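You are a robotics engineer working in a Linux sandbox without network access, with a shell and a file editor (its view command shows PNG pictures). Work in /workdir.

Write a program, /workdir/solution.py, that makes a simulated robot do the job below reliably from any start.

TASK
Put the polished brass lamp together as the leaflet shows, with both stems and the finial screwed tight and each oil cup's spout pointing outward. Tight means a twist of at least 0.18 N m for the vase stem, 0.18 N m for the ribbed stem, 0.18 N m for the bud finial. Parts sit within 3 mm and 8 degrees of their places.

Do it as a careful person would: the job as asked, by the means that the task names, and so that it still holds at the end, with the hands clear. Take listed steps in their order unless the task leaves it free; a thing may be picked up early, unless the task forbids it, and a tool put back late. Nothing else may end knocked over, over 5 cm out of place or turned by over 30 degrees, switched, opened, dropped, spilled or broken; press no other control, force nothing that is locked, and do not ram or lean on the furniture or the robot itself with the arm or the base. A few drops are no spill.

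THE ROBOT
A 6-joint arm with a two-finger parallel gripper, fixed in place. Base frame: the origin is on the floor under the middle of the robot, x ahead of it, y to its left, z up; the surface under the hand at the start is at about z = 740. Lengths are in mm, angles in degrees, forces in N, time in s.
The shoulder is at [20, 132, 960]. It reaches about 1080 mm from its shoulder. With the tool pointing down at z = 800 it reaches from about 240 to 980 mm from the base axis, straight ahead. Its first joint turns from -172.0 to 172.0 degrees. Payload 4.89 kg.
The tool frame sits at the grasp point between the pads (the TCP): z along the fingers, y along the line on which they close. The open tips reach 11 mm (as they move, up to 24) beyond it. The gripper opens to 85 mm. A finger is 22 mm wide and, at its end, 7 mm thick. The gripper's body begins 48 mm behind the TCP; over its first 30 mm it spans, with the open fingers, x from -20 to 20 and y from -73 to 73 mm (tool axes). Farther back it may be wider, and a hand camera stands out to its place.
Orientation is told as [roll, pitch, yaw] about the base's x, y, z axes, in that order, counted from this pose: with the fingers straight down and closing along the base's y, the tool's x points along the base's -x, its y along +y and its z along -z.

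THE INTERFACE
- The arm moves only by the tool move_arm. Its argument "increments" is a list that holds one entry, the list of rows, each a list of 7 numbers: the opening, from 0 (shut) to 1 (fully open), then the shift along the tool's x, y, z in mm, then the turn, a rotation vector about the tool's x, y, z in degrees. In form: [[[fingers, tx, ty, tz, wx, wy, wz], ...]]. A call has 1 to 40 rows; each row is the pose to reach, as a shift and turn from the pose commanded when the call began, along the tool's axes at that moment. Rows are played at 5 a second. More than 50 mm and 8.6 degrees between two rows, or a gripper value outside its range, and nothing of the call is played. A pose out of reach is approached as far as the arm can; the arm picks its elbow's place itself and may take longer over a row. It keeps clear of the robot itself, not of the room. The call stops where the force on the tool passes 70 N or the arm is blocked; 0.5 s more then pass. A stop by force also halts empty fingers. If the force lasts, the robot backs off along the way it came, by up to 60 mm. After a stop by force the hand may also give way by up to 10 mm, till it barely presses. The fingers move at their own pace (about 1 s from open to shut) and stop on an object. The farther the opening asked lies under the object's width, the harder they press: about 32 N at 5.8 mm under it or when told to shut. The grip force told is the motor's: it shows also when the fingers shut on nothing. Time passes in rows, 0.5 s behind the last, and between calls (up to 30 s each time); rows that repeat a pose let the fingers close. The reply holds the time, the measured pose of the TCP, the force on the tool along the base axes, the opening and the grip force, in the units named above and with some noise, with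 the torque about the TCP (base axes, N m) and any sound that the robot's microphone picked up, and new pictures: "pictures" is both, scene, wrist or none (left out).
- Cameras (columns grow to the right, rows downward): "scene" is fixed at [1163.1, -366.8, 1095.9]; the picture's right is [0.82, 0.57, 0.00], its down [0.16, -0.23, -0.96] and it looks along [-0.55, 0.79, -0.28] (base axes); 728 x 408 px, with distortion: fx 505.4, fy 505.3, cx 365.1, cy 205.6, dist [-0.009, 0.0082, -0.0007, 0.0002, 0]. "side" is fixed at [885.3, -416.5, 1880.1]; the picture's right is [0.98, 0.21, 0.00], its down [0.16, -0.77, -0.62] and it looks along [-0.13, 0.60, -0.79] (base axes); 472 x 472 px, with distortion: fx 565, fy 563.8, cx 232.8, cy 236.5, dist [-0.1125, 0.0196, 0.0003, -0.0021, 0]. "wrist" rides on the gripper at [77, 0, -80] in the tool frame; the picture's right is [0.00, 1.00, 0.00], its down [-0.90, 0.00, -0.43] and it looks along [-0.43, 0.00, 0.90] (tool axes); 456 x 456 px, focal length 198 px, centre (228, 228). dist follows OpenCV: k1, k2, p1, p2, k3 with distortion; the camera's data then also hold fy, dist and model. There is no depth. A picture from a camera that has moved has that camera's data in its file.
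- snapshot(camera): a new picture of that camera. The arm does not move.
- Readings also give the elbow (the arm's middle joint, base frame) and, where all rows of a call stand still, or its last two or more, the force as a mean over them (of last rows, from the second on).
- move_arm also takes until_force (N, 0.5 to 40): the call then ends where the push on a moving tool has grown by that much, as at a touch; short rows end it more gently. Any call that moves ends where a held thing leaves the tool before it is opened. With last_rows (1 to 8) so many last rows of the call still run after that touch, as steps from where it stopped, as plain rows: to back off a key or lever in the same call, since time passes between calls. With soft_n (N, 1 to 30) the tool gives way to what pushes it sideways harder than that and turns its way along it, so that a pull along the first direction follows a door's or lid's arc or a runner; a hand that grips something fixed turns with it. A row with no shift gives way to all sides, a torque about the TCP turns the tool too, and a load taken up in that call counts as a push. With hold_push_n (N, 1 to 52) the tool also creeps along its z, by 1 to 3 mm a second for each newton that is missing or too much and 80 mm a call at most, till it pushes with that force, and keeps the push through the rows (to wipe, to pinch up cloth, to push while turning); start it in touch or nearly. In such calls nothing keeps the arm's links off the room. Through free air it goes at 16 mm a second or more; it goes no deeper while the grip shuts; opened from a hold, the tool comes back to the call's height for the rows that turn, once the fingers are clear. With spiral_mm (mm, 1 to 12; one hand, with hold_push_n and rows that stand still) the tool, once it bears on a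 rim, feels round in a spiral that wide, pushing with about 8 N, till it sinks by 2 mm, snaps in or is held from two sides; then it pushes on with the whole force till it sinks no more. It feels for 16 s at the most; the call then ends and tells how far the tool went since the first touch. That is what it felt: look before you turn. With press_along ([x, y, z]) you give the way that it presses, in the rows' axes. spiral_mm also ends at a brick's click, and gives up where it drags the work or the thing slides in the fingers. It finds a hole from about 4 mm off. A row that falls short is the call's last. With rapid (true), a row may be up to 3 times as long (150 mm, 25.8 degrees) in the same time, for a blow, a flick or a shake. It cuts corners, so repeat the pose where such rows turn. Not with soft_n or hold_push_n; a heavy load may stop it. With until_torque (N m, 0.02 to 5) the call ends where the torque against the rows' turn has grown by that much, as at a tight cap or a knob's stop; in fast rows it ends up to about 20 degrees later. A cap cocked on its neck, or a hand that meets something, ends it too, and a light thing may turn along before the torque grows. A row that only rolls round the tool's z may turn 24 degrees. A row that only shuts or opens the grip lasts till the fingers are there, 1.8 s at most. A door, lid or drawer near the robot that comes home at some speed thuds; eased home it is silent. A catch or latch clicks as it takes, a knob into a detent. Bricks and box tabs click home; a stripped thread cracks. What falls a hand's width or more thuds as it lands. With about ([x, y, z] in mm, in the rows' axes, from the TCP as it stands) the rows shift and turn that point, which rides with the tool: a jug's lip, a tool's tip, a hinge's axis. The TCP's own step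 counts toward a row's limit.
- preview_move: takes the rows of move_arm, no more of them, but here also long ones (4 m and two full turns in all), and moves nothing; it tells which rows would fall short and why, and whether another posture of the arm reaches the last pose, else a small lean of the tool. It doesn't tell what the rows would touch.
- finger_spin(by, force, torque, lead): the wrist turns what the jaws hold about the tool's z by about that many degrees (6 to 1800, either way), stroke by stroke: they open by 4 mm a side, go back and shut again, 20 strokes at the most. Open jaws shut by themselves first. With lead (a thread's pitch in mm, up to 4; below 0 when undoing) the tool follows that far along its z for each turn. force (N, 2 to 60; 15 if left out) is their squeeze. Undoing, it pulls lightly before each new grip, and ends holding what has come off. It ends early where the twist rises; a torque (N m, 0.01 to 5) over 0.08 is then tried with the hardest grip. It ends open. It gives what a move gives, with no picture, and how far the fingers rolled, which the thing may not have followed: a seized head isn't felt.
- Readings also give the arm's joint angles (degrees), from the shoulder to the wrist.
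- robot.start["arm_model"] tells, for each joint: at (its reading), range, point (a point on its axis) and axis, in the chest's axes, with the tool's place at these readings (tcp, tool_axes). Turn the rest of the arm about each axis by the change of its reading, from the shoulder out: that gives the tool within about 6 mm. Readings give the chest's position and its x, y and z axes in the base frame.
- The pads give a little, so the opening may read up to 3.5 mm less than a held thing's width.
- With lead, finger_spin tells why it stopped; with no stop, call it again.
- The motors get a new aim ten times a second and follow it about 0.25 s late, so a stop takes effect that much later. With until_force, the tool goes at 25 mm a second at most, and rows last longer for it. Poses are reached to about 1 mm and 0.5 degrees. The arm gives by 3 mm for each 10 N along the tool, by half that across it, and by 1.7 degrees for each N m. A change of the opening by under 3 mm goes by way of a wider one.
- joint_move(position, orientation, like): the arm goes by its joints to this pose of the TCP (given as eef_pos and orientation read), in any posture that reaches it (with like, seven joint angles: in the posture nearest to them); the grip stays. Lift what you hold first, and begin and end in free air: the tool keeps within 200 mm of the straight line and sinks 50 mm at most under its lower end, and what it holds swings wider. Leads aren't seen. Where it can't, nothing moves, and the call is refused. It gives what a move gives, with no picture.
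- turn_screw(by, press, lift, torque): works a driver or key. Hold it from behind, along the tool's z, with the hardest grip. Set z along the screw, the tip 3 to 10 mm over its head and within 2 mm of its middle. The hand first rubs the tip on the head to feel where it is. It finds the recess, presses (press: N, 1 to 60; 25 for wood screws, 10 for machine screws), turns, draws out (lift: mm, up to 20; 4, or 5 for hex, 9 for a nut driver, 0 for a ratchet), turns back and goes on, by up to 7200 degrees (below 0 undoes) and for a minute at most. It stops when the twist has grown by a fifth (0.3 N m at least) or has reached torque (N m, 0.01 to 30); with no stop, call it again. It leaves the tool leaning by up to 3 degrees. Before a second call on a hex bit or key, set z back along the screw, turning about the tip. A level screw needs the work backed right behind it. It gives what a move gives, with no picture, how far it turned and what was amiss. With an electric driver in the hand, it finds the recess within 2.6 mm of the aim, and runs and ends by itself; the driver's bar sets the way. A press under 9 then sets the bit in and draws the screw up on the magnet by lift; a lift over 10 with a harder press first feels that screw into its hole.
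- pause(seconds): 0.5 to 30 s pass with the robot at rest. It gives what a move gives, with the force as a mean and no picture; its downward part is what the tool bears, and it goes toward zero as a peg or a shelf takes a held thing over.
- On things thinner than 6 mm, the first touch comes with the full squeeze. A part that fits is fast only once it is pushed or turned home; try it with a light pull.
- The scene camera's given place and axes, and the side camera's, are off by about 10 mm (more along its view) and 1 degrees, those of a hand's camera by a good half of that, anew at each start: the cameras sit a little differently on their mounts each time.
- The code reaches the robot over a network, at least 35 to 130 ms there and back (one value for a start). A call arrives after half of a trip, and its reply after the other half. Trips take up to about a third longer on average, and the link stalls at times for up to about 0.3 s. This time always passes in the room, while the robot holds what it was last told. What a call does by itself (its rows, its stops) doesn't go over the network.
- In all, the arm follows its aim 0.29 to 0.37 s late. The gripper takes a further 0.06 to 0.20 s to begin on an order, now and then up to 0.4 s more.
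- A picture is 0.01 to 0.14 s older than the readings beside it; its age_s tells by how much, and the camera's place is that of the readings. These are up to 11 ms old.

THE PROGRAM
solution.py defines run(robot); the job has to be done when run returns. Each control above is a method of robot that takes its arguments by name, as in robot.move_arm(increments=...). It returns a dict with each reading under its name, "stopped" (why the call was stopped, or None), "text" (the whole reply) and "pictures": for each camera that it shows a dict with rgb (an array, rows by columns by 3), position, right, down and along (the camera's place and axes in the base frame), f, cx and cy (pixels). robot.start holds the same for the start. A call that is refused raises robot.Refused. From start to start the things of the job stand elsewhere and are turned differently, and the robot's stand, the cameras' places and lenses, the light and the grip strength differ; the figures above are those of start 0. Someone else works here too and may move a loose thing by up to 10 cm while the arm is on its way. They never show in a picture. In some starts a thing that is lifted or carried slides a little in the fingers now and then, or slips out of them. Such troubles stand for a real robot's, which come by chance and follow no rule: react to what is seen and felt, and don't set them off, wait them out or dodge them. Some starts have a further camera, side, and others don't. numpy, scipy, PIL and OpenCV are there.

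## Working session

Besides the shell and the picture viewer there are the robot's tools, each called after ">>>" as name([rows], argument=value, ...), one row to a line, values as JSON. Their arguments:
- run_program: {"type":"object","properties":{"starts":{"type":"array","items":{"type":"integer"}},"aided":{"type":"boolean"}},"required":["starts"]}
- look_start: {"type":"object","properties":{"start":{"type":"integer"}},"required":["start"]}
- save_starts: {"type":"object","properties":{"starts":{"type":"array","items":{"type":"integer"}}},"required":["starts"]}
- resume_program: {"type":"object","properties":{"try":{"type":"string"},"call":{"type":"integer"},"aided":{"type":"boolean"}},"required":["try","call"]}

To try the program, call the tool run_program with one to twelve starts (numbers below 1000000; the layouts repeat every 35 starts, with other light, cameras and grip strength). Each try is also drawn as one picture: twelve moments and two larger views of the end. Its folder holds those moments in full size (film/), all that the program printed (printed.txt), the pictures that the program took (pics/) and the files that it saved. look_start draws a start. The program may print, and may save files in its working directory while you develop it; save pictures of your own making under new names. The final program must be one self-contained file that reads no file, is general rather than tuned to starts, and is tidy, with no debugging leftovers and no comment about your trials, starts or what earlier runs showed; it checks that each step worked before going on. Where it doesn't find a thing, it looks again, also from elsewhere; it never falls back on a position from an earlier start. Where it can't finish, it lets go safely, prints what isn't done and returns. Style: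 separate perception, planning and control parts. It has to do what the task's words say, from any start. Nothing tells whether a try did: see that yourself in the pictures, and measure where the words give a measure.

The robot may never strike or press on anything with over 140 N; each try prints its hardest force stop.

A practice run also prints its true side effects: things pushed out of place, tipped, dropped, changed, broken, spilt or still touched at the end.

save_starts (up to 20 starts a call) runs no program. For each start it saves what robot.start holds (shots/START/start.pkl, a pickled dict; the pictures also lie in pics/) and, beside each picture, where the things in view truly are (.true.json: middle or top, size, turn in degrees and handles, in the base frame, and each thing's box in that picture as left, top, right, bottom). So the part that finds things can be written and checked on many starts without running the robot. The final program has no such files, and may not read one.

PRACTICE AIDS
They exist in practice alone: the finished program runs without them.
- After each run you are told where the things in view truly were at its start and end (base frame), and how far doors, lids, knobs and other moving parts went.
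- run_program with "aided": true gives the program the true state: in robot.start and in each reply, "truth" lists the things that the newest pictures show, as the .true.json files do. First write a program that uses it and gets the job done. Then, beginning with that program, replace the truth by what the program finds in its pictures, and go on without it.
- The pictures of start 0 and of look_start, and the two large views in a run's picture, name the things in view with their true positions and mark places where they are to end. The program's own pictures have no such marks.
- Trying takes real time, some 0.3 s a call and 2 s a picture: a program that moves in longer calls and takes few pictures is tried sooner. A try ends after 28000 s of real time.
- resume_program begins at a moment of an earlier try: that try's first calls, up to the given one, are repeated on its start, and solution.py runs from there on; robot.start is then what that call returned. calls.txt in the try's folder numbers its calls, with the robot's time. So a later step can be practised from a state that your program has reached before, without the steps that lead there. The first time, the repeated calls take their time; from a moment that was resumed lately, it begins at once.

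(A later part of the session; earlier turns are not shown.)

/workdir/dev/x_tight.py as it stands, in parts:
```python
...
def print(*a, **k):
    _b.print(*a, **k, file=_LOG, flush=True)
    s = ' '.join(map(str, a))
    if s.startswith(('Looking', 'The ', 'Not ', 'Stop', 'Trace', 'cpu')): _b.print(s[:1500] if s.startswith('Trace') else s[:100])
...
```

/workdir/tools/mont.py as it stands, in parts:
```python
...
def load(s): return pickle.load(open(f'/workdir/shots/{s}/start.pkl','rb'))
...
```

View /workdir/tmp/ends055.png

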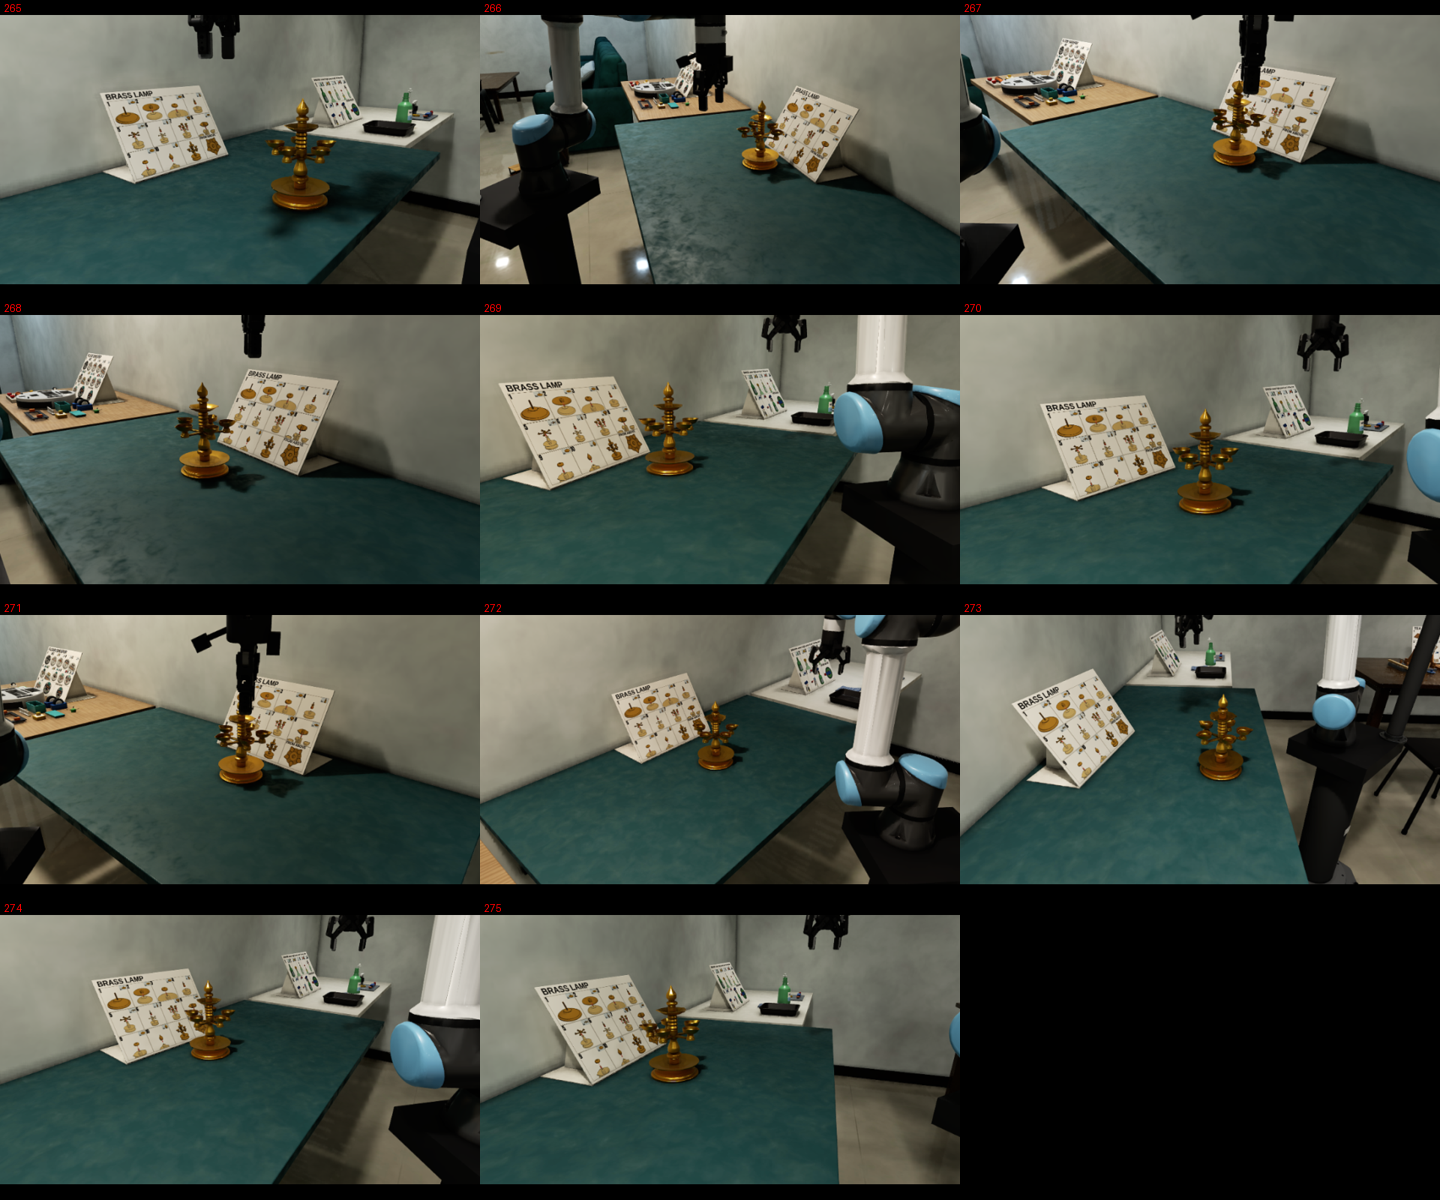

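```bash
cd /workdir && cat src/40_job.py
```

```text
# ======================================================================================
# The job
# ======================================================================================

FULL_TWIST = 0.5    # aimed at, as the wrist reads it while it turns
LEAST_TWIST = 0.27  # the least such reading that leaves a part tight
MOST_SLIDE = 13.0   # how far a part can slide in the fingers and still be held
SHUT = 1.5          # fingers that close farther than this hold nothing
AIMED = 3.5         # by how much a cup or the bowl may be turned from its place when put on
STILL_AIMED = 6.5   # the same at the end
MOST_SWIVEL = 45.0  # the hand has no room to turn a cup farther on its peg
MOST_SETBACKS = 14  # in a row, without a part added to the lamp
MOST_STEPS = 250
TROUBLES = (Setback, ValueError, IndexError, cv2.error)


def without(kinds, parts):
    """The kinds that are left when one is struck out for each of the parts."""
    kinds = list(kinds)
    for part in parts:
        kinds.remove(part.kind)
    return kinds


def move_together(parts, pose):
    """Notes that the first of the parts has this pose now, and that the others have gone along."""
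    change = pose.then(parts[0].pose.inverse())
    for part in parts:
        part.pose = change.then(part.pose)


class Lookout:
    """Keeps track of where the parts are, and moves the hand among them."""

    def __init__(self, robot):
        self.arm = Arm(robot)
        self.mount = np.zeros(6)
        self.lens = self.look()
        self.table = TableMap()
        self.loose = []     # parts on the table
        self.lamp = []      # parts in their places, from the foot up
        self.load = None    # the part in the hand, with its pose in the tool frame
        self.misses = []    # the poses of the hand in grasps that have failed
        self.station = None     # where the last route ended
        self.surveyed = False
        self.setbacks = 0

    @property
    def remaining(self):
        return without(ORDER, self.lamp)

    @property
    def missing(self):
        return without(self.remaining, self.loose)

    @property
    def ring(self):
        return next((part for part in self.lamp if part.kind is RING), None)

    def others(self, part=None):
        return [other for other in self.loose + self.lamp if other is not part]

    def room(self, part=None):
        unknown = 0.0 if self.surveyed else RIBBED.height
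        return Room(self.others(part), self.table.leaflet, unknown, self.misses)

    def travel(self, goal):
        """Takes a free way to goal. A hand that has none feels its way back to where it came in."""
        opening = max(self.arm.width, self.arm.aperture)
        route = Route(self.room(), self.arm.pose, goal, opening, self.load)
        way, station, self.station = route.waypoints(), self.station, None
        if way is None:
            if station is not None and route.cramped:
                self.arm.feel(station, 4.0, 4.0)
            raise Setback("no free way for the hand")
        self.arm.move(*way, step=30.0 if self.load else 45.0)
        self.station = goal

    def withdraw(self):
        """Takes the hand, and its load with it, out of a tight place."""
        pose = plan_withdrawal(self.room(), self.arm.pose, self.arm.width, self.load)
        if pose is not None:
            self.arm.move(pose, step=14.0)

    def look(self):
        return View(self.arm.picture(), self.arm.pose, self.arm.width, self.mount)

    def look_from(self, pose):
        self.travel(pose)
        if self.arm.aperture < OPEN:
            self.arm.grip(OPEN)
        return self.look()

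    def look_at(self, target, radius, distance, **wishes):
        return self.look_from(
            plan_view(self.room(), self.arm.pose, self.lens, target, radius, distance, **wishes))

    def sweep(self):
        """Pictures from high up, as far as the table goes; each setback changes their places."""
        span, roll = (700, 640, 760)[self.setbacks % 3], (90, -90, 45, -45)[self.setbacks % 4]
        views, first = [], bearing(self.arm.pose.p - SHOULDER)
        for angles in (first + np.arange(0, 141, 20), first - np.arange(20, 141, 20)):
            for angle in angles[np.abs(angles) < 150]:
                ahead = self.table.cells[self.table.top()] - SHOULDER
                ahead = ahead[np.abs(wrap(bearing(ahead) - angle)) < 11]
                if views and np.sum(np.hypot(*ahead[:, :2].T) < 1100) < 200:
                    break
                views.append(self.look_from(overhead(angle, span, roll)))
                self.table.add(views[-1])
        return views

    def calibrate(self, overview):
        """Fits the hand camera's mount to pictures of the foot or the drip plate."""
        discs = [part for view in overview for blob in find_blobs(view, self.table, [])
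                 for part in [match_blob(FOOT, blob)]
                 if blob.whole and part is not None and agreement(part, [view]) > 0.7]
        if not discs:
            raise Setback("neither the foot nor the drip plate was seen")
        place = min(discs, key=lambda part: abs(flat_distance(part.pose.p, SHOULDER) - 600)).pose.p
        inward = bearing(SHOULDER - place)
        looks = (120, 225, 20), (60, 320, 0), (0, 225, 20), (0, 215, 0), (-120, 225, 20)
        views = [self.look_at(place, FOOT.radius, far, slant=slant, roll=roll, side=inward - roll)
                 for roll, far, slant in looks]
        self.mount = fit_mount(place, views).mount
        for view in [self.lens, *overview, *views]:
            view.set_mount(self.mount)
        return views

    def follow_lamp(self, view, tolerance):
        """Finds the lamp in the view, in case it has been moved. Returns whether it was seen."""
        lamp = joined(self.lamp)
        fit = fit_outline(lamp, [view], self.loose)
        if fit.support < 0.7:
            guesses = [centred_on(lamp, blob) for blob in find_blobs(view, self.table, self.loose)
                       if flat_distance(blob.place, lamp.pose.p) < 250]
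            fits = [fit_outline(guess, [view], self.loose, reaches=(20, 12, 6, 3, 2, 2))
                    for guess in guesses]
            fit = max([fit, *fits], key=lambda fit: fit.support)
        if fit.support > 0.5 and max(flat_distance(fit.pose.p, lamp.pose.p),
                                     0.75 * abs(wrap(fit.pose.yaw - lamp.pose.yaw))) > tolerance:
            move_together(self.lamp, fit.pose)
        return fit.support > 0.5

    def measure_lamp(self, tolerance=3.5):
        lamp = joined(self.lamp)
        wishes = dict(slant=15, side=100 * self.setbacks) if self.setbacks > 1 else {}
        view = self.look_at(lamp.pose.p + UP * 40, lamp.kind.radius + 6,
                            180 + 0.8 * lamp.kind.height, **wishes)
        if not self.follow_lamp(view, tolerance):
            raise Setback("the lamp was not seen in its place")

    def measure_ring(self):
        """Finds the ring, with the cups on it; it turns along a little when a part is screwed."""
        parts = [part for part in self.lamp if part.kind in (RING, CUP)]
        others = [other for other in self.others() if other not in parts]
        crown = joined(parts)
        view = self.look_at(crown.pose.p, crown.kind.radius + 10, 215 + 15 * self.setbacks)
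        fits = [fit_outline(crown.turned(turn), [view], others, reaches=(14, 8, 5, 3, 2, 2))
                for turn in (0, -18, 18, 36)]
        fit = max(fits, key=lambda fit: fit.support * fit.count)
        if fit.support < 0.5:
            raise Setback("the ring was not seen in its place")
        move_together(parts, fit.pose)

    def turn_error(self, part):
        """How far a cup or the bowl is turned from its place; None if it is not seen there."""
        kind, ring = part.kind, self.ring.pose
        outward = bearing(part.pose.p - (ring.p if kind is CUP else SHOULDER))
        looks = {CUP: ((0, None), (25, outward), (25, outward + 90), (25, outward - 90)),
                 BOWL: ((40, outward + 90), (40, outward - 90), (30, outward + 180))}
        for slant, side in looks[kind]:
            view = self.look_at(part.middle(), kind.radius + 6, 150, slant=slant, side=side)
            view.allow_for(self.table.leaflet)
            fit = fit_any_turn(part, [view], self.others(part), reaches=(12, 8, 5, 3, 2, 2))
            if fit.support > 0.7 and fit.count > 30 and flat_distance(fit.pose.p, part.pose.p) < 6:
                wanted = bearing(fit.pose.p - ring.p) if kind is CUP else ring.yaw + BOWL_TURN
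                return wrap(fit.pose.yaw - wanted, kind.period)
        return None

    def search(self, views, wanted, attempt):
        """Looks closely at all brass in the views that no known part explains."""
        slant, turn = ((25, None), (5, None), (35, 90), (35, 270))[attempt]
        known, guesses = self.others(), []
        hints = [blob.place for view in views for blob in find_blobs(view, self.table, known)
                 if view.scale(blob.place) < 2.8]
        while hints:
            place = min(hints, key=lambda hint: flat_distance(hint, self.arm.pose.p))
            side = turn and turn + bearing(place - SHOULDER)
            views.append(self.look_at(place, 45, 225, slant=slant, side=side))
            guesses += guess_parts(views[-1], self.table, wanted, known,
                                   fallen=bool(self.setbacks or attempt), split=attempt > 0)
            sure = [part for part in guesses if agreement(part, views, known) > 0.72]
            hints = [hint for hint in hints if flat_distance(hint, place) > 30 and all(
                flat_distance(hint, part.middle()) > part.kind.radius + 18 for part in sure)]
        return choose_parts(guesses, views, wanted, known)

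    def survey(self):
        """Finds the lamp and every part that is not yet in it."""
        views = self.sweep()
        if self.table.leaflet is None:
            self.table.finish()
        if not self.mount.any():
            views += self.calibrate(views)
        if self.lamp:
            middle = self.lamp[0].middle()
            self.follow_lamp(min(views, key=lambda view: flat_distance(view.camera.p, middle)), 8.0)
        afresh = self.setbacks % 5 == 4
        self.loose = [part for part in self.loose
                      if not afresh and agreement(part, views, self.others(part)) > 0.65]
        for attempt in range(4):
            if self.missing and self.lamp and attempt == 2:
                views += [self.look_at(self.lamp[0].pose.p, 130, 330, slant=35, side=side)
                          for side in (0, 120, 240)]
            if self.missing:
                self.loose += self.search(views, self.missing, attempt)
        self.surveyed = True
        if self.lamp:
            self.measure_lamp(tolerance=1.5)
        if self.ring:
            self.measure_ring()

    def locate(self, part):
        """Measures a loose part's pose from close by, and makes sure of the room around it.

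        From above, a fallen finial looks like a standing one; a view from aside counts double.
        """
        kind, others = part.kind, self.others(part)
        distance = 105 + 1.1 * kind.radius + 0.3 * kind.height
        for attempt in range(3):
            radius = max(kind.radius, 0.6 * kind.height * part.tipped) + 6
            views = [self.look_at(part.middle(), radius, distance)]
            guesses = [part, *guess_parts(views[0], self.table, [kind], others, split=attempt > 0)]
            found = choose_parts(guesses, views, [kind], others)
            if found and (attempt or kind is FINIAL or found[0].tipped
                          or views[0].slant(found[0].middle()) > 18):
                middle = found[0].middle()
                side = bearing(views[0].camera.p - middle) + 90
                views.append(self.look_at(middle, kind.radius + 12, distance, slant=35, side=side))
                guesses += guess_parts(views[1], self.table, [kind], others, split=attempt > 0)
                found = choose_parts(guesses, [*views, views[1]], [kind], others)
            if not found:
                continue
            fit = fit_any_turn(found[0], views, others, reaches=(10, 5, 3, 2, 2))
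            before, part.pose = part.middle(), fit.pose
            strays = [blob for blob in find_blobs(views[0], self.table, self.others(), 10)
                      if flat_distance(blob.place, part.pose.p) < 150]
            if strays and self.setbacks < 3:
                raise Setback(f"something has been moved near the {kind.name}")
            if flat_distance(before, part.middle()) < 25 and fit.support > 0.6:
                return
        if part in self.loose:
            self.loose.remove(part)
        raise Setback(f"the {kind.name} is not where it was")


class Handler(Lookout):
    """Takes parts up from the table and sets them down."""

    def __init__(self, robot):
        super().__init__(robot)
        self.grasp = None

    def reach_round(self, part, grasp, check=True):
        """Brings the open fingers to both sides of the part."""
        arm, name = self.arm, part.kind.name
        arm.grip(grasp.width + JAW_ROOM)
        self.travel(grasp.pose.shifted(grasp.approach))
        if check:
            fit = fit_outline(part, [self.look()], self.others(part), reaches=(6, 3, 2))
            if fit.support < 0.4 or part.distance_to(Part(part.kind, fit.pose)) > 3.5:
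                raise Setback(f"the {name} is not under the hand")
        if arm.feel(grasp.pose, 4.0, 4.0) and np.linalg.norm(arm.pose.p - grasp.pose.p) > 3:
            self.misses.append(grasp.pose)
            raise Setback(f"the hand met something on its way to the {name}")
        arm.trim(grasp.pose, 0.6)

    def squeeze(self, part, grasp):
        self.arm.grip(0.0)
        leeway = 8.0 if part.tipped or grasp.width != part.kind.width else 0.0
        if not -3.5 - leeway < self.arm.width - grasp.width < 2.5 + leeway:
            self.misses.append(grasp.pose)
            raise Setback(f"the fingers did not close properly on the {part.kind.name}")

    def lift(self, part, grasp):
        held = self.arm.pose.inverse().then(part.pose)
        held.p[1] = grasp.pose.inverse().then(part.pose).p[1]   # the closing fingers centre it
        self.load, self.grasp, self.arm.holding = Part(part.kind, held), grasp, self.arm.width
        self.arm.move(self.arm.pose.raised(12), step=6.0)

    def pick(self, part, grasp):
        self.reach_round(part, grasp)
        self.squeeze(part, grasp)
        self.loose.remove(part)
        self.lift(part, grasp)

    def release(self):
        self.load = None
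        self.arm.let_go()

    def set_down(self):
        """Puts the load on a free spot of the table that is well within reach."""
        kind = self.load.kind
        pose = plan_parking(self.table, self.load, self.grasp, self.arm.pose, self.loose, self.lamp)
        self.travel(pose.raised(HOVER + 6))
        self.arm.feel(pose.raised(-2 if tip_height(pose, self.grasp.width) > 3 else 0),
                      2.0 + 0.03 * kind.radius, 1.5)
        part = Part(kind, self.arm.pose.then(self.load.pose))
        axes = part.pose.R if part.tipped else rotation(UP * part.pose.yaw)
        self.loose.append(Part.resting(kind, part.middle(), axes))
        self.release()
        self.withdraw()

    def bring_in(self, part):
        """Moves a part toward where it stands upright and can be taken from straight above."""
        self.locate(part)
        if plan_any_grasp(self.room(part), part) is None:
            part = self.in_the_way(part)
            self.locate(part)
        grasp = plan_any_grasp(self.room(part), part)
        if grasp is None:
            raise Setback(f"the {part.kind.name} cannot be reached")
        self.pick(part, grasp)
        self.set_down()

    def in_the_way(self, part):
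        """The nearest of the neighbours that keep the hand from this part."""
        near = [other for other in self.loose if other is not part and part.distance_to(other) < 220
                and plan_any_grasp(self.room(other), other)]
        near.sort(key=lambda other: part.distance_to(other) - other.kind.radius)
        for count, other in enumerate(near, 1):
            rest = [thing for thing in self.others(part) if thing not in near[:count]]
            if plan_any_grasp(Room(rest, self.table.leaflet), part):
                return other
        raise Setback(f"the {part.kind.name} cannot be reached")

    def most_awkward(self):
        """Of the parts that could not be fetched where they lie, the one with the most room.

        A part that is beyond the arm's reach does not hold up the steps before its own.
        """
        def room_to_grasp(part):
            grasp = plan_any_grasp(self.room(part), part)
            return grasp.gap if grasp else -1.0

        site = lamp_site(self.lamp[0])
        awkward = [part for part in self.loose
                   if not is_handy(part, [other for other in self.loose if other is not part], site,
                                   self.table.leaflet, self.arm.pose)
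                   and plan_any_grasp(Room([], None), part)]
        return max(awkward, key=room_to_grasp, default=None)

    def slide_foot(self):
        """Slides the foot a little way by its rod, so that all of the lamp will be in reach."""
        foot = self.lamp[0]
        self.locate(foot)
        shift = lamp_site(foot) - foot.pose.p
        if not shift.any():
            return
        grasp = plain_grasp(foot, bearing(shift) + 90)
        self.reach_round(foot, grasp)
        self.squeeze(foot, grasp)
        self.arm.move(Pose(self.arm.pose.p + shift, grasp.pose.R), step=3.0)
        foot.pose = foot.pose.shifted(shift)
        self.arm.grip(30.0)
        self.withdraw()
        self.locate(foot)


class Job(Handler):
    """Builds the lamp."""

    def __init__(self, robot):
        super().__init__(robot)
        self.pending = []   # the steps that are still owed to the part last put on
        self.turned = 0.0   # how far that part has been screwed

    def insert(self):
        """Lowers the load onto its rod or peg until it bears, and returns its place.

        A part that has slid in the fingers bears early. It counts as put on only if it has sunk
        too deep to be standing on top of the rod, or if its thread has caught; else it is set
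        down and taken anew.
        """
        arm, kind = self.arm, self.load.kind
        place, pose = plan_seating(self.room(), self.load, arm.pose, lamp_places(kind, self.lamp))
        above = kind.entry - kind.seat
        depth, seated = above - kind.thread, pose.p[2] + kind.thread
        allowed = np.clip(depth - 2.0, 0.9, MOST_SLIDE)
        self.travel(pose.raised(above + HOVER))
        if not arm.feel(pose.raised(above + 3), 3.0, 3.0):
            arm.trim(pose.raised(above + 3), 0.5)
        arm.press_down(depth + 3)
        entered = arm.pose.p[2] < seated + depth - 2.0
        if not entered and arm.pose.p[2] < seated + depth + allowed:
            arm.press_down(depth, spiral_mm=4.0)
            entered = "it sank" in arm.stopped
        if entered and arm.pose.p[2] > seated + 2.0:
            arm.press_down(arm.pose.p[2] - seated)
        slide = arm.pose.p[2] - seated
        if (entered and -2.5 < slide < allowed) or (kind.thread and arm.is_held_back()):
            return place
        hanging = arm.pose.then(self.load.pose).raised(-max(slide - depth, 0.0))
        self.load.pose = arm.pose.inverse().then(hanging)
        raise Setback(f"the {kind.name} did not come to its seat")

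    def screw(self, part, angle):
        """Turns the part on its thread. Returns the twist at which it stopped, 0 if it did not.

        Where the pads slip, the hand goes down the thread alone; it is then raised again.
        """
        rolled, twist = self.arm.spin(angle, FULL_TWIST)
        if self.arm.width < part.kind.width - 3.5:
            self.note_gone(part)
            raise Setback(f"the {part.kind.name} has come off its rod")
        self.turned += rolled
        sunk = plain_grasp(part, 0.0).pose.p[2] - self.arm.pose.p[2]
        if sunk > 1.5:
            self.arm.move(self.arm.pose.raised(sunk))
        return twist

    def run_down(self, part):
        """Screws the part between the fingers to the end of its thread. Returns the twist there.

        A part that binds early is undone, and one that spins on is pressed onto its thread.
        """
        arm, kind = self.arm, part.kind
        full = 360.0 * kind.thread / PITCH
        for _ in range(8):
            twist = self.screw(part, 1800)
            if twist and self.turned > 0.75 * full:
                return twist
            if twist:
                arm.spin(-self.turned - 90, FULL_TWIST)
                self.turned = 0.0
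            if twist or self.turned > full + 900:
                arm.grip(0.0)
                arm.press_down(kind.thread)
        raise Setback(f"the {kind.name} did not come to the end of its thread")

    def tighten(self, part):
        """Screws the part down. Where the pads slip before the full twist, it gets more strokes."""
        arm, kind = self.arm, part.kind
        standing = Part(kind, part.pose.raised(max(kind.thread - PITCH * self.turned / 360.0, 0)))
        grasp = plain_grasp(standing, arm.pose.yaw)
        if np.linalg.norm(arm.pose.p - grasp.pose.p) > 6:
            grasp = plan_upright_grasp(self.room(part), standing, arm.pose) or grasp
            self.reach_round(standing, grasp, check=False)
        twist = self.run_down(part)
        for _ in range(2):
            if twist < 0.8 * FULL_TWIST:
                twist = max(twist, self.screw(part, 200))
        move_together(self.lamp, Pose.upright(arm.pose.p, self.lamp[0].pose.yaw))
        arm.grip(kind.width + JAW_ROOM)
        self.withdraw()
        if twist < LEAST_TWIST:
            raise Setback(f"the {kind.name} did not come tight")
        print(f"The {kind.name} is screwed down to {twist:.2f} N m.")

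    def aim(self, part, tolerance=AIMED):
        """Turns a cup until its spout points outward, or the bowl until its lips match the arms."""
        for _ in range(4):
            error = self.turn_error(part)
            if error is None:
                self.note_gone(part)
                raise Setback(f"the {part.kind.name} was not seen in its place")
            if abs(error) < tolerance:
                return
            inward = abs(error) > MOST_SWIVEL
            turn = 0.0 if inward else -error
            standing = part.turned(-turn)
            grasp = (plan_swivel_grasp(self.room(part), standing, turn)
                     or plain_grasp(standing, part.pose.yaw))
            self.reach_round(standing, grasp, check=False)
            self.squeeze(standing, grasp)
            if inward:
                self.note_gone(part)
                self.lift(part.turned(180), grasp)
                raise Setback(f"the {part.kind.name} faces the wrong way and is taken off again")
            self.arm.swivel(part.pose.p, turn)
            self.arm.let_go()
            self.withdraw()
        raise Setback(f"the {part.kind.name} could not be turned the right way")

    def note_seated(self, part):
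        """Counts the part to the lamp, and lists the work and the checks that it still needs."""
        self.lamp.append(part)
        self.turned = 0.0
        steps = [partial(self.tighten, part)] if part.kind.thread else []
        steps.append(partial(self.aim, part) if part.kind in (CUP, BOWL) else self.measure_lamp)
        if part.kind in (RING, RIBBED, FINIAL):
            steps.append(self.measure_ring)
        if part.kind is FINIAL:
            steps += [partial(self.aim, cup, STILL_AIMED) for cup in self.lamp if cup.kind is CUP]
        self.pending[:0] = steps

    def note_gone(self, part):
        """Strikes the part that is being worked on from the lamp, with the steps owed to it."""
        self.lamp.remove(part)
        self.pending = [] if part.kind.thread else self.pending[1:]

    def add_to_lamp(self, kind):
        """Fetches a part of this kind and puts it on; of the cups, one that faces the robot."""
        part = min((part for part in self.loose if part.kind is kind),
                   key=lambda part: abs(wrap(part.pose.yaw - bearing(SHOULDER - part.pose.p))))
        self.locate(part)
        if kind is FOOT:
            self.loose.remove(part)
            self.lamp.append(part)
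            return
        places = lamp_places(kind, self.lamp)
        grasp = plan_upright_grasp(self.room(part), part, self.arm.pose, places)
        if grasp is None:
            self.bring_in(part)
            return
        self.pick(part, grasp)
        self.note_seated(Part(kind, self.insert()))
        self.load = None
        if not kind.thread:
            self.arm.let_go()
            self.withdraw()

    def feel_for(self, kind):
        """Tries by touch whether a part that slipped has fallen onto its rod or peg."""
        for place in lamp_places(kind, self.lamp)[:5 if kind is CUP else 1]:
            part = Part(kind, place.raised(kind.thread))
            grasp = plan_upright_grasp(self.room(), part, self.arm.pose)
            if grasp is None:
                continue
            self.reach_round(part, grasp, check=False)
            self.arm.grip(0.0)
            found = abs(self.arm.width - kind.width) < 3.5
            self.arm.grip(kind.width + JAW_ROOM)
            self.withdraw()
            if found:
                self.note_seated(Part(kind, place))
                return
        raise Setback(f"the {kind.name} was not found")

    def next_step(self):
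        if not self.surveyed:
            self.survey()
        elif self.lamp and self.missing and self.missing == self.remaining[:1]:
            self.feel_for(self.missing[0])
        elif self.missing:
            raise Setback("not found: " + ", ".join(kind.name for kind in self.missing))
        elif self.pending:
            self.pending[0]()
            self.pending.pop(0)
            if not self.pending:
                self.setbacks = 0
        elif self.lamp and (part := self.most_awkward()):
            self.bring_in(part)
        elif len(self.lamp) == 1 and (lamp_site(self.lamp[0]) != self.lamp[0].pose.p).any():
            self.slide_foot()
        else:
            self.add_to_lamp(self.remaining[0])

    def recover(self):
        """Frees the hand after a setback; the table is then looked over again."""
        arm = self.arm
        if arm.aperture == 0.0:
            arm.grip(0.0)
            if arm.width < SHUT:
                self.load = None
            elif self.load is None:
                arm.let_go()
            else:
                arm.holding = arm.width
                self.withdraw()
                self.set_down()
        self.withdraw()         # from among the parts that are known,
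        self.surveyed = False
        self.withdraw()         # and on to above any that are not

    def assemble(self):
        step = self.next_step
        for _ in range(MOST_STEPS):
            if not (self.remaining or self.pending) or self.setbacks >= MOST_SETBACKS:
                break
            try:
                step()
                step = self.next_step
            except TROUBLES as trouble:
                print(f"Looking again: {trouble}")
                self.setbacks += 1
                step = self.recover

    def leave(self):
        """Lets go of what is still held, where it cannot fall, and takes the hand clear."""
        arm = self.arm
        arm.holding = 0.0
        if self.load and arm.width >= SHUT:
            arm.feel(arm.pose.raised(2 - tip_height(arm.pose, arm.width)), 4.0, 4.0)
        self.release()
        self.withdraw()
        if self.lamp:
            side = bearing(self.lamp[0].pose.p - SHOULDER)
            self.travel(overhead(side - np.copysign(35, side), 560, 0))


def run(robot):
    job = Job(robot)
    job.assemble()
    try:
        job.leave()
    except TROUBLES as trouble:
        print(f"The hand could not be taken clear: {trouble}")
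    if job.remaining:
        print("Not put on: " + ", ".join(kind.name for kind in job.remaining))
    if job.pending:
        print(f"Not tightened or not checked: {job.lamp[-1].kind.name}")
    if not (job.remaining or job.pending):
        print("The lamp is together.")
```

```bash
cd /workdir && cat runs/055_start265/printed.txt; sed -n '395,497p' runs/055_start265/calls.txt | tr '\n' ';' ; echo; ls runs/055_start265/pics | grep png | tail -50 | tr '\n' ' '; cat src/30_control.py; cat tools/mont.py
```

```text
The vase stem is screwed down to 0.50 N m.
Looking again: something has been moved near the ribbed stem
The ribbed stem is screwed down to 0.50 N m.
Looking again: the part has slipped in the fingers, or out of them
Looking again: stopped in row 5: the force on the tool passed its limit at 70 N (the readings are from after the stop); the commanded pose is now the measured one
The bud finial is screwed down to 0.50 N m.
The lamp is together.
395 1004.3 s move_arm;396 1005.6 s move_arm;397 1008.0 s move_arm;398 1011.8 s move_arm;399 1014.3 s move_arm;400 1014.4 s snapshot;401 1016.6 s move_arm;402 1016.7 s snapshot;403 1018.9 s move_arm;404 1019.0 s snapshot;405 1021.2 s move_arm;406 1021.2 s snapshot;407 1026.3 s move_arm;408 1026.3 s snapshot;409 1028.5 s move_arm;410 1028.6 s snapshot;411 1030.8 s move_arm;412 1030.9 s snapshot;413 1036.1 s move_arm;414 1036.2 s snapshot;415 1039.1 s move_arm;416 1039.2 s snapshot;417 1040.7 s move_arm;418 1040.8 s snapshot;419 1044.2 s move_arm;420 1044.3 s snapshot;421 1046.7 s move_arm;422 1050.7 s move_arm;423 1050.7 s snapshot;424 1053.1 s move_arm;425 1054.5 s move_arm;426 1056.4 s move_arm;427 1058.2 s move_arm;428 1065.0 s move_arm;429 1066.6 s move_arm;430 1068.0 s move_arm;431 1073.3 s move_arm;432 1075.9 s move_arm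;433 1077.9 s move_arm;434 1081.5 s move_arm;435 1083.7 s move_arm;436 1083.7 s snapshot;437 1087.8 s move_arm;438 1087.9 s snapshot;439 1090.0 s move_arm;440 1093.8 s move_arm;441 1093.8 s snapshot;442 1095.8 s move_arm;443 1097.2 s move_arm;444 1098.6 s move_arm;445 1099.9 s move_arm;446 1101.3 s move_arm;447 1102.7 s move_arm;448 1104.6 s move_arm;449 1106.4 s move_arm;450 1111.2 s move_arm;451 1112.7 s move_arm;452 1116.5 s move_arm;453 1118.7 s move_arm;454 1120.4 s move_arm;455 1122.2 s move_arm;456 1124.2 s move_arm;457 1124.3 s snapshot;458 1127.2 s move_arm;459 1127.2 s snapshot;460 1129.0 s move_arm;461 1129.0 s snapshot;462 1131.3 s move_arm;463 1133.6 s move_arm;464 1133.7 s snapshot;465 1137.3 s move_arm;466 1138.6 s move_arm;467 1140.0 s move_arm;468 1141.3 s move_arm;469 1143.3 s move_arm;470 1145.1 s move_arm;471 1150.4 s move_arm;472 1152.0 s move_arm;473 1153.3 s move_arm;474 1155.7 s move_arm;475 1159.9 s move_arm;476 1227.1 s finger_spin;477 1291.8 s finger_spin;478 1338.6 s finger_spin;479 1340.7 s move_arm;480 1342.6 s move_arm;481 1344.4 s move_arm;482 1346.4 s move_arm;483 1346.5 s snapshot;484 1348.1 s move_arm;485 1348.2 s snapshot;486 1350.5 s move_arm;487 1350.6 s snapshot;488 1355.7 s move_arm;489 1355.8 s snapshot;490 1357.6 s move_arm;491 1357.7 s snapshot;492 1359.8 s move_arm;493 1359.9 s snapshot;494 1361.7 s move_arm;495 1361.8 s snapshot;496 1363.3 s move_arm;497 1366.3 s move_arm;
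321_wrist.png 324_wrist.png 338_wrist.png 340_wrist.png 343_wrist.png 358_wrist.png 373_wrist.png 375_wrist.png 379_wrist.png 391_wrist.png 393_wrist.png 395_wrist.png 397_wrist.png 399_wrist.png 402_wrist.png 404_wrist.png 406_wrist.png 408_wrist.png 410_wrist.png 412_wrist.png 415_wrist.png 433_wrist.png 435_wrist.png 438_wrist.png 449_wrist.png 451_wrist.png 453_wrist.png 455_wrist.png 457_wrist.png 460_wrist.png 462_wrist.png 464_wrist.png 466_wrist.png 468_wrist.png 470_wrist.png 473_wrist.png 487_wrist.png 489_wrist.png 492_wrist.png 508_wrist.png 510_wrist.png 512_wrist.png 515_wrist.png 537_wrist.png 539_wrist.png 541_wrist.png 543_wrist.png 545_wrist.png 548_wrist.png 550_wrist.png # ======================================================================================
# Control
# ======================================================================================

FINGERS_DOWN = np.diag([-1.0, 1.0, -1.0])


class Arm:
    """The robot's controls, in poses of the base frame."""

    def __init__(self, robot):
        self.robot = robot
        self.reading = robot.start
        self.aperture = min(self.width, OPEN)
        self.holding = 0.0      # the width of what is being carried

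    @property
    def pose(self):
        turn = Rotation.from_euler("xyz", self.reading["orientation"], degrees=True).as_matrix()
        return Pose(np.array(self.reading["eef_pos"], float), turn @ FINGERS_DOWN)

    @property
    def width(self):
        return self.reading["width"]

    @property
    def stopped(self):
        return self.reading["stopped"] or ""

    def call(self, control, **arguments):
        try:
            self.reading = getattr(self.robot, control)(**arguments)
        except self.robot.Refused as refusal:
            raise Setback(f"the robot refused a call: {refusal}") from refusal
        slipped = abs(self.width - self.holding) > 3.0 or "left the tool" in self.stopped
        if self.holding and slipped:
            self.holding = 0.0
            raise Setback("the part has slipped in the fingers, or out of them")

    def play(self, rows, **options):
        rows = [[self.aperture / OPEN, *map(float, row)] for row in rows]
        self.call("move_arm", increments=[rows], **options)

    def follow(self, poses, **options):
        """Plays the poses, one to a row. Returns False if the robot stopped on the way."""
        for first in range(0, len(poses), 40):
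            back = self.pose.inverse()
            steps = [back.then(pose) for pose in poses[first:first + 40]]
            self.play([np.r_[step.p, Rotation.from_matrix(step.R).as_rotvec(degrees=True)]
                       for step in steps], **options)
            if self.stopped:
                return False
        return True

    def move(self, *waypoints, step=40.0):
        """Goes through the waypoints, and halts at each so that no corner is cut."""
        poses, start = [], self.pose
        for goal in waypoints:
            leg = between(start, goal, step, 7.0)
            poses += [leg.at(k) for k in range(len(leg.p))] + [goal] * 2
            start = goal
        arrived = self.follow(poses)
        if arrived and 8 < np.linalg.norm(self.pose.p - start.p) < 40:
            arrived = self.follow([start] * 3)
        if not arrived or np.linalg.norm(self.pose.p - start.p) > 8:
            raise Setback(self.stopped or "the arm fell short of its aim")

    def feel(self, goal, force, step):
        """Goes straight to goal. Returns True if it touched something first."""
        leg = between(self.pose, goal, step, 2.0)
        return not self.follow([leg.at(k) for k in range(len(leg.p))], until_force=force)

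    def trim(self, goal, tolerance, tries=6):
        """Repeats a small correction until the hand is close to goal."""
        for _ in range(tries):
            error = self.pose.p - goal.p
            if max(np.hypot(*error[:2]), abs(error[2])) < tolerance:
                return
            self.move(goal)

    def grip(self, aperture):
        """Sets the fingers; 0 squeezes."""
        self.aperture, self.holding = min(aperture, OPEN), 0.0
        self.play(np.zeros((3, 6)))

    def let_go(self):
        self.grip(self.width + JAW_ROOM)

    def press_down(self, depth, **options):
        """Creeps along the fingers, by about that depth, until the load bears."""
        self.play(np.zeros((int(depth / 3) + 7, 6)), hold_push_n=6.0, **options)

    def is_held_back(self):
        """Tries with a light pull, little by little, whether the thing in the fingers is fast."""
        for _ in range(4):
            self.play([[0, 0, -3, 0, 0, 0]] * 3)
            if self.reading["contact_force"][2] < -8.0:
                self.play([[0, 0, 3, 0, 0, 0]] * 3)
                return True
        return False

    def spin(self, angle, torque):
        """Turns what is between the fingers along its thread.

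        Returns the angle rolled, and the twist at which it stopped (0 if it did not stop).
        """
        self.holding = 0.0
        self.call("finger_spin", by=angle, force=20, torque=torque, lead=PITCH * np.sign(angle))
        self.aperture = self.width
        rolled = abs(self.reading.get("fingers rolled", 0.0))
        if "torque asked for" in self.stopped:
            return rolled, torque
        figure = re.search(r"([\d.]+) N m", self.stopped)
        return rolled, float(figure[1]) if figure else 0.0

    def swivel(self, pivot, angle):
        """Turns the hand slowly about the vertical through pivot."""
        shares = np.r_[np.linspace(0, 1, int(abs(angle) / 3) + 3)[1:], 1, 1]
        if not self.follow([self.pose.swivelled(pivot, angle * share) for share in shares]):
            raise Setback(self.stopped)

    def picture(self):
        return self.robot.snapshot(camera="wrist")["pictures"]["wrist"]
import pickle,sys,numpy as np,cv2
def load(s): return pickle.load(open(f'/workdir/shots/{s}/start.pkl','rb'))
def mont(ims,cols,path,labels=None):
    h=max(i.shape[0] for i in ims);w=max(i.shape[1] for i in ims)
    rows=(len(ims)+cols-1)//cols
    M=np.zeros((rows*h,cols*w,3),np.uint8)
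    for k,i in enumerate(ims):
        i=np.ascontiguousarray(i).copy()
        if i.ndim==2: i=np.dstack([i]*3)
        if labels: cv2.putText(i,str(labels[k]),(5,18),0,0.6,(255,0,255),2)
        M[k//cols*h:k//cols*h+i.shape[0],k%cols*w:k%cols*w+i.shape[1]]=i
    cv2.imwrite(path,M[...,::-1])
```

View /workdir/runs/055_start265/film.png

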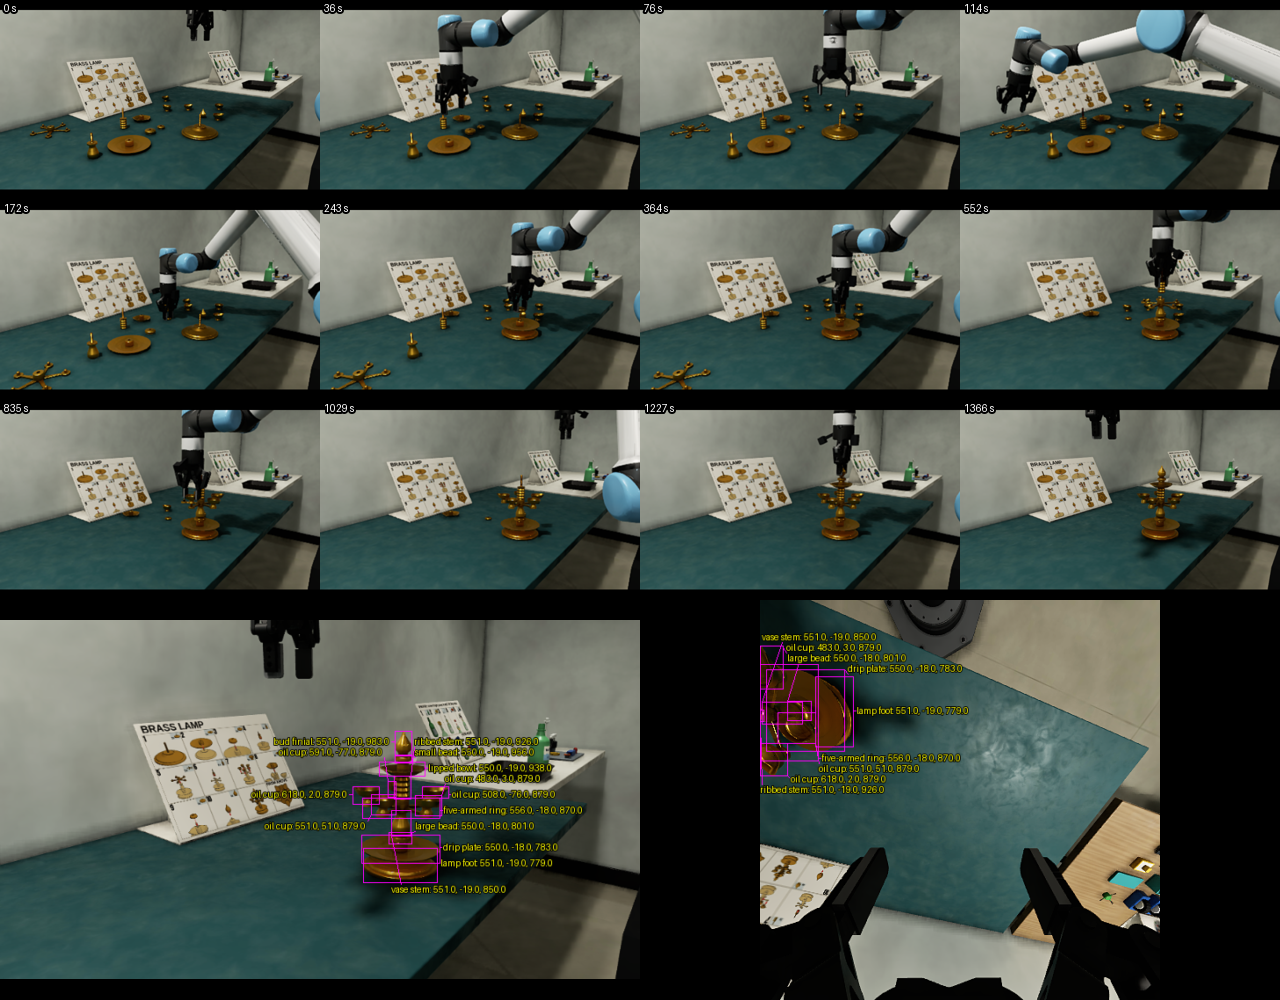

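```bash
cd /workdir && sed -n '300,402p' runs/055_start265/calls.txt | tr '\n' ';' ; echo; python - <<'EOF'
import json,glob,os
for f in sorted(glob.glob('runs/055_start265/pics/*_wrist.json')):
    n=int(os.path.basename(f)[:3])
    if 330<n<490:
        d=json.load(open(f)); print(n,[round(x) for x in d['position']],[round(x,2) for x in d['along']], {k:v for k,v in d.items() if k in('t','time')})
EOF
ls runs/055_start265/film; cat build.sh; cat tools/log.sh
```

```text
300 813.8 s move_arm;301 815.8 s move_arm;302 817.5 s move_arm;303 826.5 s move_arm;304 831.9 s move_arm;305 833.7 s move_arm;306 835.0 s move_arm;307 838.0 s move_arm;308 840.1 s move_arm;309 841.7 s move_arm;310 845.8 s move_arm;311 847.5 s move_arm;312 847.6 s snapshot;313 849.8 s move_arm;314 852.9 s move_arm;315 855.0 s move_arm;316 856.4 s move_arm;317 857.8 s move_arm;318 859.1 s move_arm;319 860.5 s move_arm;320 861.8 s move_arm;321 863.8 s move_arm;322 865.5 s move_arm;323 867.3 s move_arm;324 869.1 s move_arm;325 873.0 s move_arm;326 874.7 s move_arm;327 874.8 s snapshot;328 878.9 s move_arm;329 879.0 s snapshot;330 881.4 s move_arm;331 884.2 s move_arm;332 884.2 s snapshot;333 886.6 s move_arm;334 888.0 s move_arm;335 889.3 s move_arm;336 890.7 s move_arm;337 892.5 s move_arm;338 894.2 s move_arm;339 897.2 s move_arm;340 898.5 s move_arm;341 900.9 s move_arm;342 909.3 s move_arm;343 911.7 s move_arm;344 911.7 s snapshot;345 913.9 s move_arm;346 914.0 s snapshot;347 916.2 s move_arm;348 916.3 s snapshot;349 918.5 s move_arm;350 918.6 s snapshot;351 923.6 s move_arm;352 923.7 s snapshot;353 926.1 s move_arm;354 926.1 s snapshot;355 928.4 s move_arm;356 928.4 s snapshot;357 933.3 s move_arm;358 933.4 s snapshot;359 936.0 s move_arm;360 936.1 s snapshot;361 937.6 s move_arm;362 937.7 s snapshot;363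 940.7 s move_arm;364 940.8 s snapshot;365 942.9 s move_arm;366 950.5 s move_arm;367 950.6 s snapshot;368 953.0 s move_arm;369 954.9 s move_arm;370 956.7 s move_arm;371 961.8 s move_arm;372 963.4 s move_arm;373 964.7 s move_arm;374 966.1 s move_arm;375 967.5 s move_arm;376 968.8 s move_arm;377 970.2 s move_arm;378 971.5 s move_arm;379 974.5 s move_arm;380 976.5 s move_arm;381 978.2 s move_arm;382 982.3 s move_arm;383 984.3 s move_arm;384 984.4 s snapshot;385 987.4 s move_arm;386 987.5 s snapshot;387 990.0 s move_arm;388 993.8 s move_arm;389 993.9 s snapshot;390 996.2 s move_arm;391 997.6 s move_arm;392 999.0 s move_arm;393 1000.3 s move_arm;394 1002.7 s move_arm;395 1004.3 s move_arm;396 1005.6 s move_arm;397 1008.0 s move_arm;398 1011.8 s move_arm;399 1014.3 s move_arm;400 1014.4 s snapshot;401 1016.6 s move_arm;402 1016.7 s snapshot;
338 [602, -78, 1047] [0.18, 0.39, -0.9] {}
340 [835, -352, 921] [0.26, 0.34, -0.9] {}
343 [836, -426, 884] [-0.04, 0.43, -0.9] {}
358 [558, 38, 1048] [-0.33, -0.28, -0.9] {}
373 [557, 38, 1047] [-0.32, -0.28, -0.9] {}
375 [842, -187, 921] [-0.36, -0.23, -0.9] {}
379 [914, -187, 884] [-0.43, 0.05, -0.9] {}
391 [682, -82, 1190] [0.1, 0.42, -0.9] {}
393 [673, 135, 1192] [-0.06, 0.43, -0.9] {}
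395 [592, 337, 1190] [-0.2, 0.38, -0.9] {}
397 [442, 498, 1190] [-0.32, 0.29, -0.9] {}
399 [621, -289, 1190] [0.24, 0.36, -0.9] {}
402 [484, -463, 1192] [0.34, 0.26, -0.9] {}
404 [302, -579, 1189] [0.41, 0.12, -0.9] {}
406 [747, -32, 968] [0.06, 0.43, -0.9] {}
408 [566, -18, 1152] [0.07, 0.42, -0.9] {}
410 [567, -21, 1154] [0.07, 0.42, -0.9] {}
412 [838, -36, 917] [0.05, 0.43, -0.9] {}
415 [883, 17, 887] [-0.32, -0.3, -0.9] {}
433 [623, -3, 1049] [-0.09, -0.42, -0.9] {}
435 [936, -17, 926] [-0.04, -0.43, -0.9] {}
438 [863, 3, 882] [0.42, -0.08, -0.9] {}
449 [683, -82, 1191] [0.1, 0.42, -0.9] {}
451 [677, 131, 1189] [-0.06, 0.43, -0.9] {}
453 [592, 335, 1191] [-0.2, 0.38, -0.9] {}
455 [446, 499, 1192] [-0.32, 0.29, -0.9] {}
457 [615, -291, 1187] [0.24, 0.36, -0.9] {}
460 [483, -465, 1191] [0.34, 0.26, -0.91] {}
462 [300, -581, 1190] [0.41, 0.13, -0.9] {}
464 [850, -16, 967] [0.04, 0.43, -0.9] {}
466 [565, -23, 1150] [0.07, 0.43, -0.9] {}
468 [566, -19, 1154] [0.07, 0.43, -0.9] {}
470 [943, -10, 927] [0.03, 0.43, -0.9] {}
473 [862, 2, 882] [0.42, -0.07, -0.9] {}
487 [567, 99, 1093] [-0.02, -0.43, -0.9] {}
489 [757, -76, 882] [-0.1, -0.42, -0.9] {}
00_0s.png
01_36s.png
02_76s.png
03_114s.png
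04_172s.png
05_243s.png
06_364s.png
07_552s.png
08_835s.png
09_1029s.png
10_1227s.png
11_1366s.png
#!/bin/bash
# build.sh [dev [extra file]]
cd /workdir
python - "$@" <<'PY'
import sys,glob
s='\n\n\n'.join(open(f).read().strip('\n') for f in sorted(glob.glob('src/*.py')))+'\n'
if len(sys.argv)>1:
    s+=open('dev/debug.py').read()
    for f in sys.argv[2:]: s+=open(f).read()
open('solution.py','w').write(s)
compile(s,'solution.py','exec')
PY
#!/bin/bash
# log.sh run-dir [all]
if [ -n "$2" ]; then cut -c1-${3:-200} $1/printed.txt; else
grep -n "Looking\|screwed\|Not \|together\|Stopping\|Error\|^cpu\|SHORT\|heard\|set down\|could not" $1/printed.txt | cut -c1-170; fi
```

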